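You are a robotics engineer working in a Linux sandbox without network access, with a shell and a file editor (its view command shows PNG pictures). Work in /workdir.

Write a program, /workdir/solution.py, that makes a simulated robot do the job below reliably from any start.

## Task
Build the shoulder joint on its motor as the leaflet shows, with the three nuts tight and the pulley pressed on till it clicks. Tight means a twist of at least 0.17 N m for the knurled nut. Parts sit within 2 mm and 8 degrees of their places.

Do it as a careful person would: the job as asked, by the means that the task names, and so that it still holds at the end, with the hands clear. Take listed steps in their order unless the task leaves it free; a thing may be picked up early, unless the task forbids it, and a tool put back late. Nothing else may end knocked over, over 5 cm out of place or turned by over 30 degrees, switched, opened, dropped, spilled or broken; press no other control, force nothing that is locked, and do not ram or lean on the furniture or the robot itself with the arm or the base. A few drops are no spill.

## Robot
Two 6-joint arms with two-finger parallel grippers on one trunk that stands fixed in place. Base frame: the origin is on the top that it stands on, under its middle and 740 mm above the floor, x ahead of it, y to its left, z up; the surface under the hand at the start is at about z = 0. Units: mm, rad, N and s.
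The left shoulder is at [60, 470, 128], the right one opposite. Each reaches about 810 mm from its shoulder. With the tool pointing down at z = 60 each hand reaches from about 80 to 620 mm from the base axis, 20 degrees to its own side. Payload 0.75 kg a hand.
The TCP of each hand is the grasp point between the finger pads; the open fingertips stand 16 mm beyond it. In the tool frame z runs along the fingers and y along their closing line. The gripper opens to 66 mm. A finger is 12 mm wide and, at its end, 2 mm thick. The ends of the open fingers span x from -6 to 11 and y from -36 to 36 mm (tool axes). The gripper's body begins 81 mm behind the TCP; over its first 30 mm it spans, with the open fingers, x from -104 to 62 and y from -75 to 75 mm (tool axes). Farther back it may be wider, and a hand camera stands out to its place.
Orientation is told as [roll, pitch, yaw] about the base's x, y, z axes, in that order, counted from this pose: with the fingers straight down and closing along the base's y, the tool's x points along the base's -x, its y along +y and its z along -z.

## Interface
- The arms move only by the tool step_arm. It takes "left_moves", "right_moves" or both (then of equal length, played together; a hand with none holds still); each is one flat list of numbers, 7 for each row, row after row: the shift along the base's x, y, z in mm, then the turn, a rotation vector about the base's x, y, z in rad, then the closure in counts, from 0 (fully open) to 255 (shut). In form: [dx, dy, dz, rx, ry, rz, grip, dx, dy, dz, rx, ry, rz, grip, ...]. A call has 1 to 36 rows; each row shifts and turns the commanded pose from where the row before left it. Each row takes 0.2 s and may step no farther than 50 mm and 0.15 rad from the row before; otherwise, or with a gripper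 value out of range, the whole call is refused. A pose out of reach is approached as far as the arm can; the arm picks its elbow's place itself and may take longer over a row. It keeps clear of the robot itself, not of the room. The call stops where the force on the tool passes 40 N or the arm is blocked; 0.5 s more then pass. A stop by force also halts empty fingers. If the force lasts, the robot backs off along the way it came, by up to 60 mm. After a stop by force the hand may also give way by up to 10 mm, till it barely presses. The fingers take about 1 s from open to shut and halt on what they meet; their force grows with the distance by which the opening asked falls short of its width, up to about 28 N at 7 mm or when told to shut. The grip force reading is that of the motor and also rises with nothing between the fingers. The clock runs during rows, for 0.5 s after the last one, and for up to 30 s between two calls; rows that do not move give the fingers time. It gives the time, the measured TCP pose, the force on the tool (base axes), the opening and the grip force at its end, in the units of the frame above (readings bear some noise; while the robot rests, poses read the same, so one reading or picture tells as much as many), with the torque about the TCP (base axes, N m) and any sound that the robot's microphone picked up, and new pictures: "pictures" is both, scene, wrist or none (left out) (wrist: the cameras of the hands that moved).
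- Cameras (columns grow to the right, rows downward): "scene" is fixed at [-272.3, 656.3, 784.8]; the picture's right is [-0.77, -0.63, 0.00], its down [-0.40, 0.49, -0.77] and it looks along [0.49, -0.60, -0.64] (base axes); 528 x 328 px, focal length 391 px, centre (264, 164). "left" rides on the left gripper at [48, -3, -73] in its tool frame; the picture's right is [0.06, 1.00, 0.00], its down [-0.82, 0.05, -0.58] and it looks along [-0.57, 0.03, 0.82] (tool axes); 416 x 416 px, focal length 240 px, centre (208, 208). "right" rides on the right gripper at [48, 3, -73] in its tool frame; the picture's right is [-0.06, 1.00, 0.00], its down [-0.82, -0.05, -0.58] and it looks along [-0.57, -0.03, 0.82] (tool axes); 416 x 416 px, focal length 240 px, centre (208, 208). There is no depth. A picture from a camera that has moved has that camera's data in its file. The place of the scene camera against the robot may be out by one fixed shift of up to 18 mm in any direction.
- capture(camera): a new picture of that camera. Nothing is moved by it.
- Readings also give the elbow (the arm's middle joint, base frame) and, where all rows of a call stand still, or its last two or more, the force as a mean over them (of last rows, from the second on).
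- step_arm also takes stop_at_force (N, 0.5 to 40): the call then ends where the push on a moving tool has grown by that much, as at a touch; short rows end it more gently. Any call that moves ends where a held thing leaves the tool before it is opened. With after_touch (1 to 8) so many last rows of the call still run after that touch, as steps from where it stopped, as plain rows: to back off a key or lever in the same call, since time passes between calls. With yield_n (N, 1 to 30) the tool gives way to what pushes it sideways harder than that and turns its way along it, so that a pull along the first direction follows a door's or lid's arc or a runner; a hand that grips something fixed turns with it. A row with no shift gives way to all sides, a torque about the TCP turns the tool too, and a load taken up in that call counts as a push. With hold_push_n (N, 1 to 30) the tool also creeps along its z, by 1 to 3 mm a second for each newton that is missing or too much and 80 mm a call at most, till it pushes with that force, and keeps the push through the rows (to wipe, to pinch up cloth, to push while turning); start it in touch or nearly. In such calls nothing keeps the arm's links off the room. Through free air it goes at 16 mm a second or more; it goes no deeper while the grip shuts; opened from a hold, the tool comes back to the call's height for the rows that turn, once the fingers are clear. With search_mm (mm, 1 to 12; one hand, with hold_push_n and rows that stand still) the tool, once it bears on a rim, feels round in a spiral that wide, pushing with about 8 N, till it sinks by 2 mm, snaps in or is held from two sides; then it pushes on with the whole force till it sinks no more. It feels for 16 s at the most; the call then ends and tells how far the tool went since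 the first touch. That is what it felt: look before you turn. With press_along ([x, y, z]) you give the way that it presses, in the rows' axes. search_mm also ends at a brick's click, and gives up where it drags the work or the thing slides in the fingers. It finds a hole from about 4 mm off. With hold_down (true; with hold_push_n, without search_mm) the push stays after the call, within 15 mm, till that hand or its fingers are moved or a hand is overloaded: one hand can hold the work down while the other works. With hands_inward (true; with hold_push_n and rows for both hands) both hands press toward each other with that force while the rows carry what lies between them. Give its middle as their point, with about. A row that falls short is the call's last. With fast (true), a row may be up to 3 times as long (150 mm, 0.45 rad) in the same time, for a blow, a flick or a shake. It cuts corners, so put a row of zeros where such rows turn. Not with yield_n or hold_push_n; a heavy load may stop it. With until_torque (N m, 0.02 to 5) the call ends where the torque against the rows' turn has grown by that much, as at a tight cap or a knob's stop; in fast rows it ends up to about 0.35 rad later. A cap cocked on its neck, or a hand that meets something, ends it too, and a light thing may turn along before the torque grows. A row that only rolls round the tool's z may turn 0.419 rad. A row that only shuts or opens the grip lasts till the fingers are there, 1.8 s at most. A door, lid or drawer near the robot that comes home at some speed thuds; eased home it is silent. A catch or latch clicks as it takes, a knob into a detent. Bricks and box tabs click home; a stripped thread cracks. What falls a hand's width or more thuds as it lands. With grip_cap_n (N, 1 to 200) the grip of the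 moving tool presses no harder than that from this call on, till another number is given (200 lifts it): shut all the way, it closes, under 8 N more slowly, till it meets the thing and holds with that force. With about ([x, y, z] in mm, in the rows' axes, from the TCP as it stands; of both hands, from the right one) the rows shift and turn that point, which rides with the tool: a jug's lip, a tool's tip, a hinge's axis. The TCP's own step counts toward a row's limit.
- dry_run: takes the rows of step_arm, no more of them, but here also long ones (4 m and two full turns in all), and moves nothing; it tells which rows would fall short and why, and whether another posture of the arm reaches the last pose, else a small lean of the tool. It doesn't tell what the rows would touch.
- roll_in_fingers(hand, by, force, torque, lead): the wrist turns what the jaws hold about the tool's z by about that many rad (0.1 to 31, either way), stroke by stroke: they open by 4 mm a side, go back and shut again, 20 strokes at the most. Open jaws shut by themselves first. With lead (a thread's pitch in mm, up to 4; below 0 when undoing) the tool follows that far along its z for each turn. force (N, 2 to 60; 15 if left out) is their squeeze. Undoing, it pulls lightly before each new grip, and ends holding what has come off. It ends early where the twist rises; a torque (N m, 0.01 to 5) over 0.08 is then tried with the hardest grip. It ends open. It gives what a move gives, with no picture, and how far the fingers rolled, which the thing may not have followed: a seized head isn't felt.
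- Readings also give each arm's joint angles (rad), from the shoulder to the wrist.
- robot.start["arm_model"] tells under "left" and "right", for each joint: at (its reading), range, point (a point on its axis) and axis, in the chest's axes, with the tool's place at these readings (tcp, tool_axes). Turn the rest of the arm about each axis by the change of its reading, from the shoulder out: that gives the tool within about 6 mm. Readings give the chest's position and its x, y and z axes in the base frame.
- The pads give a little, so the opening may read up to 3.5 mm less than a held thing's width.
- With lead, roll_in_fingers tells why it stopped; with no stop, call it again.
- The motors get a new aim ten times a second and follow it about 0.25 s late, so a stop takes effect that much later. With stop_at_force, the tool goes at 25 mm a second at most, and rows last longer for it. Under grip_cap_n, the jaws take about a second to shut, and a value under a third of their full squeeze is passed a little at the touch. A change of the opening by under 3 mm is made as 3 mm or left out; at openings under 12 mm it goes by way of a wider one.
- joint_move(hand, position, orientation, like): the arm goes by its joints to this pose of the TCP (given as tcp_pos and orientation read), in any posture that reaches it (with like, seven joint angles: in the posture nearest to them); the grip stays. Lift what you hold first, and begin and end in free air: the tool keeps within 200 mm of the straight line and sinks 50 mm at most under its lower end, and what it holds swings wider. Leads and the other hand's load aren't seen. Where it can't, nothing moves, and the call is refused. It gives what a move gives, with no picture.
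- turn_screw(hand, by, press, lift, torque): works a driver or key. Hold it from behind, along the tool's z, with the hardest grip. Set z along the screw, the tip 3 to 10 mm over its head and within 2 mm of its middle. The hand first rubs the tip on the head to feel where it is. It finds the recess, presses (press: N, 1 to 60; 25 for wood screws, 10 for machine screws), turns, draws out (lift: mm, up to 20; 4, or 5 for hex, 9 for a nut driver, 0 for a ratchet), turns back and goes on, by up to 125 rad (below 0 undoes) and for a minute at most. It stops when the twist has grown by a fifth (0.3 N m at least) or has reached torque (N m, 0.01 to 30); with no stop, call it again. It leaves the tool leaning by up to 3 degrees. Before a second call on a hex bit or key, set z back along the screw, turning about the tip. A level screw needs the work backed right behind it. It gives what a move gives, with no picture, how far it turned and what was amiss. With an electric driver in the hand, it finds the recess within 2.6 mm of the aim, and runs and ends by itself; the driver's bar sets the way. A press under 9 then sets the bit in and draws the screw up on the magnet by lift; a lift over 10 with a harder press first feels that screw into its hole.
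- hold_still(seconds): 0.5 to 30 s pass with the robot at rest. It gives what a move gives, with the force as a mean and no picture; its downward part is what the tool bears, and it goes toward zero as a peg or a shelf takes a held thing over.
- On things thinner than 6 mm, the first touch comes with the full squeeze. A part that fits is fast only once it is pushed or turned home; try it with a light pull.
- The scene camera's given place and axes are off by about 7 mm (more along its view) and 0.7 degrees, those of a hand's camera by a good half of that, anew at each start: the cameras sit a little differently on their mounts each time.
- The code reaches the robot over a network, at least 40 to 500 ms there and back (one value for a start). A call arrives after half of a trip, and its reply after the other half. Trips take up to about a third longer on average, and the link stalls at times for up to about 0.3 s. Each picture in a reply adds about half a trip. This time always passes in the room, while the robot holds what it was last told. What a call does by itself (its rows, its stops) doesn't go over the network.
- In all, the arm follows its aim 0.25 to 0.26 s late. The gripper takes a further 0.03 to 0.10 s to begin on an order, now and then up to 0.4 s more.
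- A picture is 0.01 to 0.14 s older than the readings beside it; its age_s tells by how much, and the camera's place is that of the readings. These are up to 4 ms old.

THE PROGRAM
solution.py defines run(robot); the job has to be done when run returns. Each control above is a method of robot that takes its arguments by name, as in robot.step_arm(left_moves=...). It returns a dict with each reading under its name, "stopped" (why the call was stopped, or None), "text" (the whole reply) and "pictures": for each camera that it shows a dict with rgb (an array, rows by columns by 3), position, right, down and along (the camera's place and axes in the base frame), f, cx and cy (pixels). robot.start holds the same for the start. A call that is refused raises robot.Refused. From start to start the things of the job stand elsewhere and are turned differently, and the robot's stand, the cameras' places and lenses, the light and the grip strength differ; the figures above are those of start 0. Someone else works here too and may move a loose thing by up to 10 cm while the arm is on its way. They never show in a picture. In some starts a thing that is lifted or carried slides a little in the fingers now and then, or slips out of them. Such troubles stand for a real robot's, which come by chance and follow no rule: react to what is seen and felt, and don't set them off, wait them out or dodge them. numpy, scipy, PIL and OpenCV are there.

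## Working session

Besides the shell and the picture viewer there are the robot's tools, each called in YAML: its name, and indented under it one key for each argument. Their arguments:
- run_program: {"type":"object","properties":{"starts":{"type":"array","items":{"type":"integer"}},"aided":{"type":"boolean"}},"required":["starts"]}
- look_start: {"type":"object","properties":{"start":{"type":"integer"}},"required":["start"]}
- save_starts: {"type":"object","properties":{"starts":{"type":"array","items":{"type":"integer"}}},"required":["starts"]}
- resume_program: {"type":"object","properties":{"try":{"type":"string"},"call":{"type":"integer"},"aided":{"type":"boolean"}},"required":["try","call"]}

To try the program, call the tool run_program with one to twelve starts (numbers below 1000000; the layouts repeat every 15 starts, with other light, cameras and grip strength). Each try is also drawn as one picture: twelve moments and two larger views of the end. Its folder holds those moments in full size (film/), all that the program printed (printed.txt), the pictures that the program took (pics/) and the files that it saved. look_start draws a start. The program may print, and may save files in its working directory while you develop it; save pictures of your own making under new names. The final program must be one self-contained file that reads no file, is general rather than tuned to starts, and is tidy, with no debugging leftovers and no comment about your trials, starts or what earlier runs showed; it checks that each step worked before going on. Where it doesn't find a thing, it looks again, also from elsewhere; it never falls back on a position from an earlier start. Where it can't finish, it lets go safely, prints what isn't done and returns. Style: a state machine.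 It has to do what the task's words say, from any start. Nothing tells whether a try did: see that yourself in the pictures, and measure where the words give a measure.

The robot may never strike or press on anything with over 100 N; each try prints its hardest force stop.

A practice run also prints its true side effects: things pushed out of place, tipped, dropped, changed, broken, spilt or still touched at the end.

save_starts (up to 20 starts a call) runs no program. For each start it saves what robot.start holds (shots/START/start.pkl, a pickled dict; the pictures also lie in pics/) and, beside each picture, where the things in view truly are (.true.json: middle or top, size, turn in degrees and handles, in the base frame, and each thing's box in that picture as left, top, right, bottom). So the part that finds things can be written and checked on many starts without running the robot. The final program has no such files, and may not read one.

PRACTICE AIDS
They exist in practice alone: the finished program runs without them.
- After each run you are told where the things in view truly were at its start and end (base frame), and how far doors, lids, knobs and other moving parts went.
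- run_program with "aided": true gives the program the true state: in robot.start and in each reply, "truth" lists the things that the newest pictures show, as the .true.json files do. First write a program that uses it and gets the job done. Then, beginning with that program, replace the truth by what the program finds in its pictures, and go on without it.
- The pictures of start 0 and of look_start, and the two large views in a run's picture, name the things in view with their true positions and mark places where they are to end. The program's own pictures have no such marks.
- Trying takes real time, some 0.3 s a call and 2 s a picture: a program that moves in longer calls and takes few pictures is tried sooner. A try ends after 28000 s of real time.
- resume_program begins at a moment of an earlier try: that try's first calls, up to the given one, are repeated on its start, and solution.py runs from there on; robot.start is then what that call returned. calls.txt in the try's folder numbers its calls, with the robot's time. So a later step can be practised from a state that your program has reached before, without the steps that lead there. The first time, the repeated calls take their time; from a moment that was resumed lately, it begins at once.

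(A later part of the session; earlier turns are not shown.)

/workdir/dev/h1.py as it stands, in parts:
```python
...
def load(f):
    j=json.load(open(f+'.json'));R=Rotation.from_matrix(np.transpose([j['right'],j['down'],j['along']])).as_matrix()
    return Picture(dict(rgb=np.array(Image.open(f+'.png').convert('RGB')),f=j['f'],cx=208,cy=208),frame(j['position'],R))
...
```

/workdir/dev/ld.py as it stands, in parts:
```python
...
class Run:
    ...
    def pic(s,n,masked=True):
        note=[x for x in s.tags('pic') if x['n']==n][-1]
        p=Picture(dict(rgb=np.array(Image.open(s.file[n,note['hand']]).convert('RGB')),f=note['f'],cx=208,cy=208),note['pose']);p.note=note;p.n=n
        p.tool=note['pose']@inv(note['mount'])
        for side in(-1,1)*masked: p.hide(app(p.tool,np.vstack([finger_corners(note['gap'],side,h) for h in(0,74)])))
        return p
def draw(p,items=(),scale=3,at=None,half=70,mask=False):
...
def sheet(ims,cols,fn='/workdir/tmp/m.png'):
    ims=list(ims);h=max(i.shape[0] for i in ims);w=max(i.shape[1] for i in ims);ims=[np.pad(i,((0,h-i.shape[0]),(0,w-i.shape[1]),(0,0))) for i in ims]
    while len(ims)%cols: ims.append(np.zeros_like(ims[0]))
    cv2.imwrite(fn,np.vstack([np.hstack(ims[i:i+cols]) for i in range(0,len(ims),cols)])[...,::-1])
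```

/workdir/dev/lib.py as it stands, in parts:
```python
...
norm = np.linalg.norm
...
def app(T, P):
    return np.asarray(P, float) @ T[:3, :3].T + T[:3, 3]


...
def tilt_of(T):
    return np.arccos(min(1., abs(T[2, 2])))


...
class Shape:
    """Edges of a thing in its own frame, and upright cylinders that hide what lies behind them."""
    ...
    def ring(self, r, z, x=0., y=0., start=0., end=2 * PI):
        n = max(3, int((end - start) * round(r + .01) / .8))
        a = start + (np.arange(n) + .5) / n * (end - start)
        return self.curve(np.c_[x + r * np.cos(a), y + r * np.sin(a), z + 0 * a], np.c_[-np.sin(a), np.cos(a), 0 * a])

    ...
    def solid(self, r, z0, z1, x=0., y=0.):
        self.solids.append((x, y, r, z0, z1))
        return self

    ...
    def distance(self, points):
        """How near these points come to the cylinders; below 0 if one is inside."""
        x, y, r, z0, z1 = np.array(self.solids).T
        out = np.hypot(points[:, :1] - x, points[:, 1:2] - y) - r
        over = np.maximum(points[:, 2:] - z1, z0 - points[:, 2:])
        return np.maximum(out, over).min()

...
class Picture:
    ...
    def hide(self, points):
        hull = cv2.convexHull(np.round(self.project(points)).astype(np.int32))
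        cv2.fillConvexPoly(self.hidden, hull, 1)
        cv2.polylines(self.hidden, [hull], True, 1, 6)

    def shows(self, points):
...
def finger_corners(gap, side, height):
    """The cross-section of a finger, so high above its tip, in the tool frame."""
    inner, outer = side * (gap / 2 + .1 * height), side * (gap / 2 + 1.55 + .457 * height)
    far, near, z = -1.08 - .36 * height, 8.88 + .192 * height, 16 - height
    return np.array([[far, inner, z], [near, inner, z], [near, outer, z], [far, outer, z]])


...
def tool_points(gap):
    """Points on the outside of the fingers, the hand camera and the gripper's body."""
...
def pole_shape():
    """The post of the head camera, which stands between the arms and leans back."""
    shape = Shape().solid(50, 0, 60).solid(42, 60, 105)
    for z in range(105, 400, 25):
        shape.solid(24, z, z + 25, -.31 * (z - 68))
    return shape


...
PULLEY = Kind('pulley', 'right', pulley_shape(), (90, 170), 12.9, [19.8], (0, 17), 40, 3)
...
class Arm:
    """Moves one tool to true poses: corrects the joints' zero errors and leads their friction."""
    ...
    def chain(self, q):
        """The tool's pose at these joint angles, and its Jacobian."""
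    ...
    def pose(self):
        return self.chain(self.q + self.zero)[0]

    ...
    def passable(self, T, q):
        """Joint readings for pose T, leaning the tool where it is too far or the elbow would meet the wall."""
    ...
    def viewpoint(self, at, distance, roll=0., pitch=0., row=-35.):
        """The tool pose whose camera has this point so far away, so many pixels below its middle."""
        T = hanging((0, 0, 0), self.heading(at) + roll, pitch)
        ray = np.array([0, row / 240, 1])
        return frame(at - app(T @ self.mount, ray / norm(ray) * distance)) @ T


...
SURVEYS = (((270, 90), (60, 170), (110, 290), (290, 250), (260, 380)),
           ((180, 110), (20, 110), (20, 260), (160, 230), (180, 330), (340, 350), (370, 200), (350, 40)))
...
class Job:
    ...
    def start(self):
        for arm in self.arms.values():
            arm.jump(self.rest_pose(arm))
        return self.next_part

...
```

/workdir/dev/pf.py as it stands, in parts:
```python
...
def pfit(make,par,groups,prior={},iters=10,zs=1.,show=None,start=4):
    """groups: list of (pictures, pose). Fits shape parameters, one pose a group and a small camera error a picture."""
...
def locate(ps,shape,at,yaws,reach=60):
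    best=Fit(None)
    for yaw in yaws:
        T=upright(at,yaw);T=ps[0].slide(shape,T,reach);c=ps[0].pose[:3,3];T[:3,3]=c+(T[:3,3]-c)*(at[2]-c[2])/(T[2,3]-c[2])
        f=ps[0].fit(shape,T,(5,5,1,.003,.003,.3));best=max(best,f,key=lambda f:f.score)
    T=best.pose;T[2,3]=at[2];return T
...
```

View /workdir/tmp/m.png

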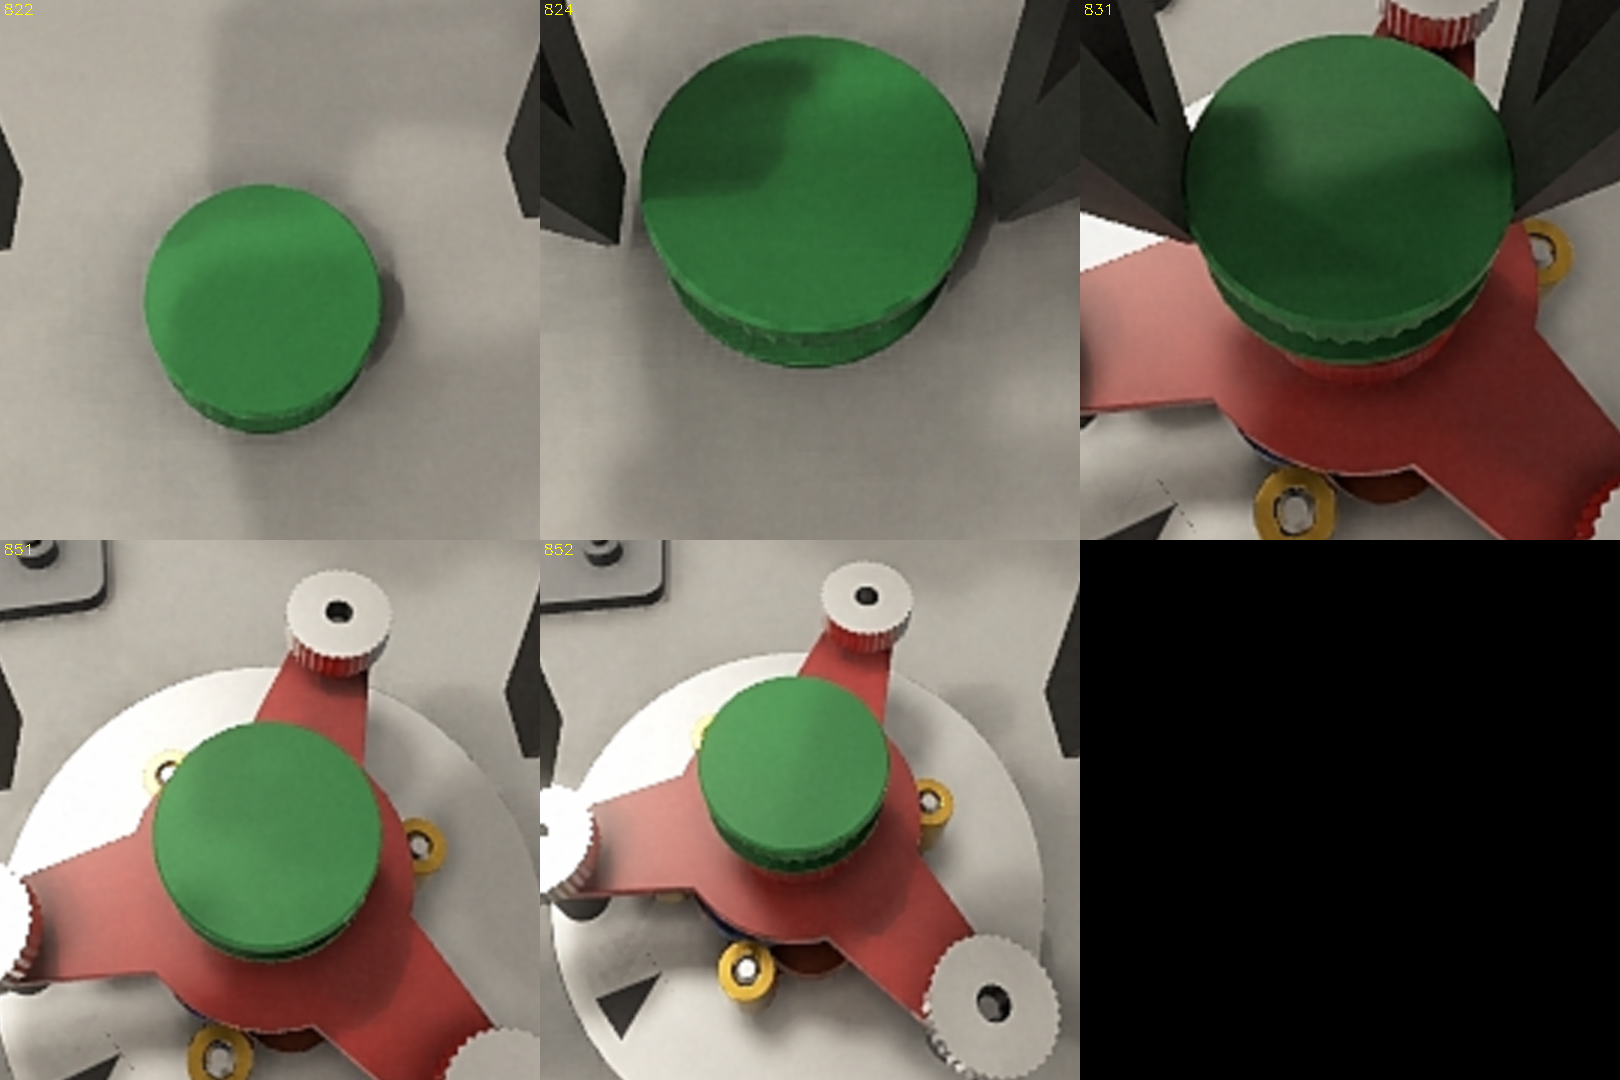

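```bash
cd /workdir/dev; cat > h5.py <<'E'
from pf import *
def pul(r,h,r0,ft): return Shape().solid(r,h-ft,h).solid(r-2,0,h).solid(r0,0,1).ring(r0,0).ring(r,h).ring(r,h-ft)
def pul2(r,h,r0): return Shape().solid(r,h-1.5,h).solid(r-2,0,h).solid(r0,0,1).ring(r0,0).ring(r,h)
G=[]
R=Run('022_start7');ps=[R.pic(n) for n in (296,298)];G.append((ps,locate(ps,PULLEY.shape,np.r_[350,-314.5,0],[0],12)))
R=Run('024_start1');ps=[R.pic(n) for n in (822,824)];G.append((ps,locate(ps,PULLEY.shape,np.r_[205,-359,0],[0],12)))
st=pickle.load(open(R.dir+'/log.pkl','rb'))['states'];M=pickle.loads(st[852,'tick_off'])['arms']['right']['motor'][1]
ps=[R.pic(n) for n in (851,852)];G.append((ps,locate(ps,PULLEY.shape,app(M,(0,0,48)),[0],12)))
for h in (13,14.5,16):
    S,V=pfit(pul2,dict(r=20,h=h,r0=20),G,zs=.3,start=2)
    S,V=pfit(pul,dict(r=20,h=h,r0=20,ft=1.5),G,zs=.3,start=2)
sheet([draw(p,[(S,T)],4,app(T,(0,0,8)),65) for p,T in V],3)
E
python3 h5.py; grep -i pulley ../runs/024_start1/printed.txt | head; grep -h -i -A8 '"pulley' ../shots/1/pics/*right*.true.json | tr -d '\n ' | head -c 600
```

```text
r=20.14(0.07), h=13.03(0.34), r0=19.94(0.11) | dz [-0.64  0.57  0.09] yaw [-0.  0.  0.] scores [0.81 0.71 0.75 0.59 0.75 0.73]
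r=20.24(0.07), h=12.50(0.34), r0=20.02(0.11), ft=1.30(0.34) | dz [-0.56  0.3   0.22] yaw [-0.  0.  0.] scores [0.79 0.66 0.69 0.54 0.82 0.71]
r=19.79(0.06), h=14.29(0.31), r0=19.86(0.11) | dz [-0.35  0.64 -0.14] yaw [-0.  0.  0.] scores [0.77 0.56 0.76 0.79 0.75 0.81]
r=19.78(0.06), h=14.11(0.30), r0=19.87(0.10), ft=0.00(0.09) | dz [-0.58  0.93 -0.21] yaw [-0.  0.  0.] scores [0.79 0.61 0.74 0.79 0.75 0.81]
r=19.84(0.06), h=14.39(0.31), r0=19.85(0.11) | dz [-0.21  0.5  -0.16] yaw [-0.  0.  0.] scores [0.71 0.52 0.77 0.8  0.73 0.8 ]
r=19.80(0.06), h=14.19(0.30), r0=19.86(0.10), ft=0.00(0.09) | dz [-0.52  0.85 -0.19] yaw [-0.  0.  0.] scores [0.78 0.56 0.75 0.8  0.76 0.8 ]
```

View /workdir/tmp/m.png

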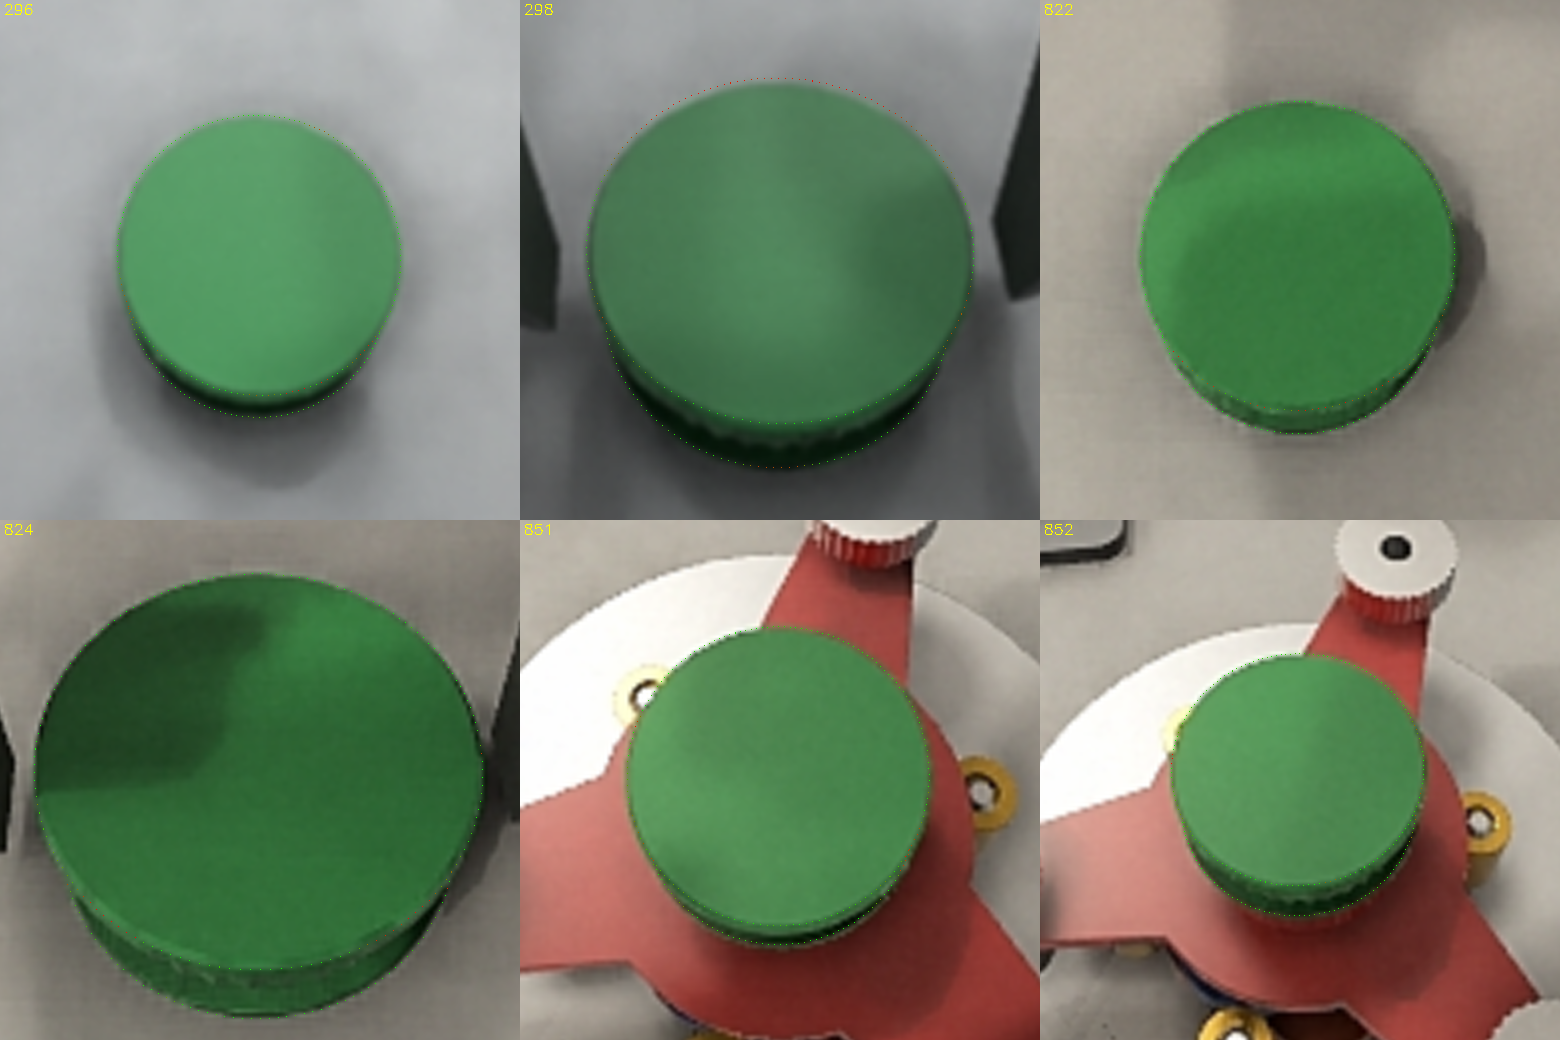

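```bash
cd /workdir/dev; cat > cov.py <<'E'
from ld import *
import sys
class Rb: pass
def arms(s):
    r=Rb();r.start=pickle.load(open(f'/workdir/shots/{s}/start.pkl','rb'));return {h:Arm(r,h) for h in('left','right')}
A=arms(0)
P=[]
for f in glob.glob('/workdir/shots/*/pics/*.true.json'):
    d=json.load(open(f));d=d if isinstance(d,list) else d.get('things',d)
    for t in (d if isinstance(d,list) else d.values()):
        c=t.get('centre') or t.get('middle') or t.get('top')
        if c: P.append((t.get('name',''),c))
def cover(hand,views):
    arm=A[hand];X,Y=np.meshgrid(np.arange(-150,520,2.),np.arange(-520,520,2.));G=np.dstack([X,Y,20+0*X]).reshape(-1,3);N=np.zeros(len(G))
    for x,y,dist,roll in views:
        at=np.array([x,y*np.sign(arm.shoulder[1]),0.]);T=arm.viewpoint(at,dist,roll,.12,-110)
        q=arm.passable(T,None);T=arm.chain(q)[0]
        p=Picture(dict(rgb=np.zeros((416,416,3))+100,f=240,cx=208,cy=208),T@arm.mount)
        for side in(-1,1): p.hide(app(T,np.vstack([finger_corners(66,side,h) for h in(0,74)])))
        ok=p.shows(G)
        for d in((12,0,0),(-12,0,0),(0,12,0),(0,-12,0)): ok&=p.shows(G+d)
        dd=norm(G-p.pose[:3,3],axis=1);el=(p.pose[2,3]-20)/dd
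        ok&=(abs(G-at)[:,:2].max(1)<225)&(dd<370)&(el>.6);N+=ok
        print(hand,(x,y),'tcp',T[:3,3],'cam',p.pose[:3,3],'q',q,'pole',round(pole_shape().distance(app(T,tool_points(66)))),'tilt %.2f'%tilt_of(T))
    im=np.dstack([np.clip(N*60,0,255).reshape(X.shape)]*3).astype(np.uint8)
    for n,c in P: cv2.circle(im,(int((c[0]+150)/2),int((c[1]+520)/2)),2,(255,255,0) if 'roller' in n or 'sleeve' in n else (255,0,0),-1)
    cv2.circle(im,(75,260),25,(0,255,0));cv2.circle(im,(105,int((arm.shoulder[1]+520)/2)),25,(0,255,0))
    return np.ascontiguousarray(im.transpose(1,0,2)[::-1,::-1])
if __name__=='__main__':
    sheet([cover(h,[(x,y,310-40*k,0) for x,y in SURVEYS[k]]) for k in (0,1) for h in('left','right')],2)
E
python3 cov.py
```

```text
left (270, 90) tcp [279.25  73.33 230.61] cam [258.16 105.56 309.38] q [ 1.07  0.44  0.94 -0.    1.88 -0.  ] pole 181 tilt 0.12
left (60, 170) tcp [ 60.03 150.94 230.61] cam [ 57.17 189.35 309.38] q [ 1.57 -0.05  1.63 -0.    1.68 -0.  ] pole 65 tilt 0.12
left (110, 290) tcp [115.13 271.64 230.61] cam [102.09 307.88 309.38] q [ 1.3  -0.43  1.99 -0.    1.7  -0.  ] pole 175 tilt 0.12
left (290, 250) tcp [303.8  236.84 230.61] cam [274.06 261.33 309.38] q [ 0.76  0.01  1.56 -0.    1.7  -0.  ] pole 253 tilt 0.12
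left (260, 380) tcp [277.4  372.2  230.61] cam [241.19 385.36 309.38] q [ 0.42 -0.32  1.9  -0.    1.68 -0.  ] pole 329 tilt 0.12
right (270, 90) tcp [278.15 -73.71 231.13] cam [ 257.58 -105.39  309.37] q [1.07 0.44 0.95 0.   1.88 0.  ] pole 181 tilt 0.12
right (60, 170) tcp [  59.25 -151.8   231.13] cam [  56.57 -189.48  309.37] q [ 1.57 -0.06  1.63  0.    1.69  0.  ] pole 64 tilt 0.12
right (110, 290) tcp [ 114.15 -272.26  231.13] cam [ 104.25 -297.76  313.59] q [ 1.3  -0.35  1.94  0.    1.8   0.  ] pole 165 tilt 0.25
right (290, 250) tcp [ 302.64 -236.88  231.13] cam [ 273.55 -260.98  309.37] q [0.77 0.   1.56 0.   1.7  0.  ] pole 254 tilt 0.12
right (260, 380) tcp [ 276.29 -371.85  231.13] cam [ 240.83 -384.87  309.37] q [ 0.43 -0.32  1.9   0.    1.68  0.  ] pole 328 tilt 0.12
left (180, 110) tcp [187.19  89.67 190.69] cam [172.33 125.21 269.46] q [ 1.25  0.23  1.4  -0.    1.63 -0.  ] pole 110 tilt 0.12
left (20, 110) tcp [ 18.01  88.53 190.69] cam [ 19.41 127.02 269.46] q [ 1.68  0.17  1.49 -0.    1.61 -0.  ] pole -3 tilt 0.12
left (20, 260) tcp [ 16.35 238.75 190.69] cam [ 20.73 277.02 269.46] q [ 1.76 -0.32  2.03 -0.    1.55 -0.  ] pole 82 tilt 0.12
left (160, 230) tcp [168.66 210.25 190.69] cam [151.24 244.61 269.46] q [ 1.17 -0.17  1.89 -0.    1.54 -0.  ] pole 154 tilt 0.12
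left (180, 330) tcp [194.33 313.89 190.69] cam [167.16 341.19 269.46] q [ 0.86 -0.42  2.11 -0.    1.57 -0.  ] pole 228 tilt 0.12
left (340, 350) tcp [359.97 341.87 190.69] cam [323.54 354.37 269.46] q [ 0.4  -0.02  1.73 -0.    1.56 -0.  ] pole 361 tilt 0.12
left (370, 200) tcp [386.52 186.14 190.69] cam [355.67 209.21 269.46] q [ 0.72  0.34  1.24 -0.    1.69 -0.  ] pole 294 tilt 0.12
left (350, 40) tcp [362.38  22.35 190.69] cam [333.82  59.57 264.77] q [ 0.98  0.82  0.41 -0.    1.92 -0.  ] pole 225 tilt 0.01
right (180, 110) tcp [186.26 -90.25 191.21] cam [ 171.8  -125.15  269.45] q [ 1.25  0.22  1.41  0.    1.63 -0.  ] pole 110 tilt 0.12
right (20, 110) tcp [ 17.41 -89.45 191.21] cam [  18.9  -127.19  269.45] q [ 1.68  0.16  1.49  0.    1.61 -0.  ] pole -3 tilt 0.12
right (20, 260) tcp [  15.82 -239.71  191.21] cam [  20.24 -277.22  269.45] q [ 1.76 -0.32  2.03  0.    1.55  0.  ] pole 83 tilt 0.12
right (160, 230) tcp [ 167.68 -210.76  191.21] cam [ 150.72 -244.51  269.45] q [ 1.18 -0.17  1.89  0.    1.54  0.  ] pole 153 tilt 0.12
right (180, 330) tcp [ 193.25 -314.07  191.21] cam [ 169.26 -337.93  271.24] q [ 0.86 -0.39  2.09  0.    1.61  0.  ] pole 227 tilt 0.17
right (340, 350) tcp [ 358.92 -341.56  191.21] cam [ 323.23 -353.94  269.45] q [ 0.41 -0.03  1.73  0.    1.56 -0.  ] pole 360 tilt 0.12
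right (370, 200) tcp [ 385.42 -186.16  191.21] cam [ 355.25 -208.89  269.45] q [ 0.72  0.34  1.24  0.    1.69 -0.  ] pole 293 tilt 0.12
right (350, 40) tcp [361.33 -22.65 191.21] cam [333.37 -59.33 264.84] q [ 0.98  0.81  0.42  0.    1.92 -0.  ] pole 224 tilt 0.01
```

View /workdir/tmp/m.png

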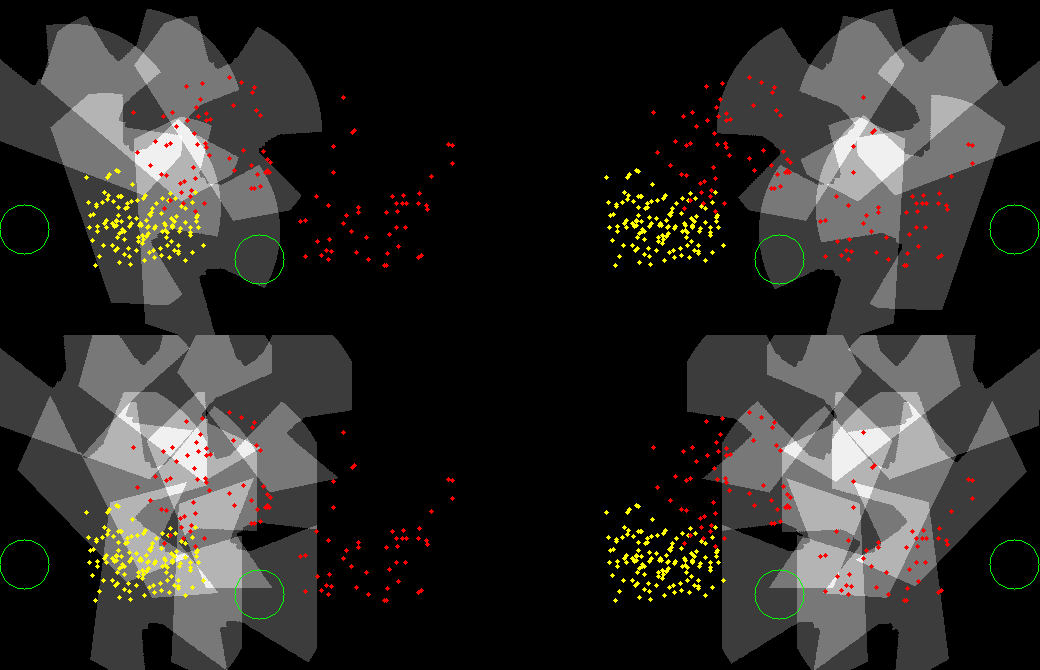

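```bash
cd /workdir/dev; sed -i 's/T=arm.viewpoint(at,dist,roll,.12,-110)/T=arm.viewpoint(at,dist,roll*np.sign(arm.shoulder[1]),.12,-110)/' cov.py; cat > cov2.py <<'E'
from cov import *
S=(((270,90,0),(70,170,0),(60,290,-1.1),(290,250,0),(230,350,.5)),
   ((180,110,0),(50,170,-.4),(40,270,-1.5),(160,260,0),(170,330,1.2),(340,350,0),(370,200,0),(330,50,0)))
sheet([cover(h,[(x,y,310-40*k,r) for x,y,r in S[k]]) for k in (0,1) for h in('left','right')],2)
E
python3 cov2.py
```

```text
left (270, 90) tcp [279.25  73.33 230.61] cam [258.16 105.56 309.38] q [ 1.07  0.44  0.94 -0.    1.88 -0.  ] pole 181 tilt 0.12
left (70, 170) tcp [ 70.66 150.95 230.61] cam [ 66.53 189.24 309.38] q [ 1.54 -0.05  1.63 -0.    1.69 -0.  ] pole 72 tilt 0.12
left (60, 290) tcp [ 43.02 281.33 230.61] cam [ 75.96 301.3  309.38] q [ 1.76 -0.52  2.05 -0.1   1.68 -0.92] pole 165 tilt 0.12
left (290, 250) tcp [303.8  236.84 230.61] cam [274.06 261.33 309.38] q [ 0.76  0.01  1.56 -0.    1.7  -0.  ] pole 253 tilt 0.12
left (230, 350) tcp [248.94 347.85 230.61] cam [210.46 349.4  309.38] q [ 0.53 -0.37  1.94  0.05  1.68  0.42] pole 294 tilt 0.12
right (270, 90) tcp [278.15 -73.71 231.13] cam [ 257.58 -105.39  309.37] q [1.07 0.44 0.95 0.   1.88 0.  ] pole 181 tilt 0.12
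right (70, 170) tcp [  69.86 -151.78  231.13] cam [  65.92 -189.35  309.37] q [ 1.54 -0.06  1.63  0.    1.69  0.  ] pole 72 tilt 0.12
right (60, 290) tcp [  43.44 -282.41  231.13] cam [  73.9  -280.3   312.47] q [ 1.74 -0.35  1.95 -0.08  1.87 -0.96] pole 135 tilt 0.35
right (290, 250) tcp [ 302.64 -236.88  231.13] cam [ 273.55 -260.98  309.37] q [0.77 0.   1.56 0.   1.7  0.  ] pole 254 tilt 0.12
right (230, 350) tcp [ 248.   -347.17  231.13] cam [ 210.26 -348.82  309.37] q [ 0.53 -0.37  1.94  0.05  1.68  0.42] pole 293 tilt 0.12
left (180, 110) tcp [187.19  89.67 190.69] cam [172.33 125.21 269.46] q [ 1.25  0.23  1.4  -0.    1.63 -0.  ] pole 110 tilt 0.12
left (50, 170) tcp [ 41.31 150.27 190.69] cam [ 54.84 186.33 269.46] q [ 1.65 -0.05  1.76 -0.04  1.55 -0.35] pole 17 tilt 0.12
left (40, 270) tcp [ 18.44 270.23 190.69] cam [ 56.92 271.98 269.46] q [ 1.89 -0.49  2.17 -0.12  1.5  -1.27] pole 162 tilt 0.12
left (160, 260) tcp [169.62 240.7  190.69] cam [150.53 274.15 269.46] q [ 1.13 -0.26  1.98 -0.    1.54 -0.  ] pole 162 tilt 0.12
left (170, 330) tcp [190.51 336.65 190.69] cam [154.59 322.74 269.46] q [ 0.69 -0.53  2.19  0.1   1.54  0.98] pole 265 tilt 0.12
left (340, 350) tcp [359.97 341.87 190.69] cam [323.54 354.37 269.46] q [ 0.4  -0.02  1.73 -0.    1.56 -0.  ] pole 361 tilt 0.12
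left (370, 200) tcp [386.52 186.14 190.69] cam [355.67 209.21 269.46] q [ 0.72  0.34  1.24 -0.    1.69 -0.  ] pole 294 tilt 0.12
left (330, 50) tcp [341.99  32.08 190.69] cam [318.39  63.5  269.07] q [ 1.    0.82  0.41 -0.    2.02 -0.  ] pole 215 tilt 0.11
right (180, 110) tcp [186.26 -90.25 191.21] cam [ 171.8  -125.15  269.45] q [ 1.25  0.22  1.41  0.    1.63 -0.  ] pole 110 tilt 0.12
right (50, 170) tcp [  41.02 -151.33  191.21] cam [  54.41 -186.65  269.45] q [ 1.66 -0.05  1.76 -0.04  1.55 -0.35] pole 17 tilt 0.12
right (40, 270) tcp [  19.3  -270.91  191.21] cam [  53.74 -256.32  269.63] q [ 1.87 -0.35  2.07 -0.1   1.66 -1.31] pole 140 tilt 0.26
right (160, 260) tcp [ 168.63 -241.16  191.21] cam [ 150.01 -274.03  269.45] q [ 1.13 -0.26  1.98  0.    1.55  0.  ] pole 162 tilt 0.12
right (170, 330) tcp [ 189.91 -335.73  191.21] cam [ 162.88 -313.69  270.78] q [ 0.71 -0.42  2.13  0.09  1.65  1.01] pole 262 tilt 0.23
right (340, 350) tcp [ 358.92 -341.56  191.21] cam [ 323.23 -353.94  269.45] q [ 0.41 -0.03  1.73  0.    1.56 -0.  ] pole 360 tilt 0.12
right (370, 200) tcp [ 385.42 -186.16  191.21] cam [ 355.25 -208.89  269.45] q [ 0.72  0.34  1.24  0.    1.69 -0.  ] pole 293 tilt 0.12
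right (330, 50) tcp [340.94 -32.41 191.21] cam [317.89 -63.31 269.07] q [ 1.    0.81  0.42  0.    2.02 -0.  ] pole 216 tilt 0.11
```

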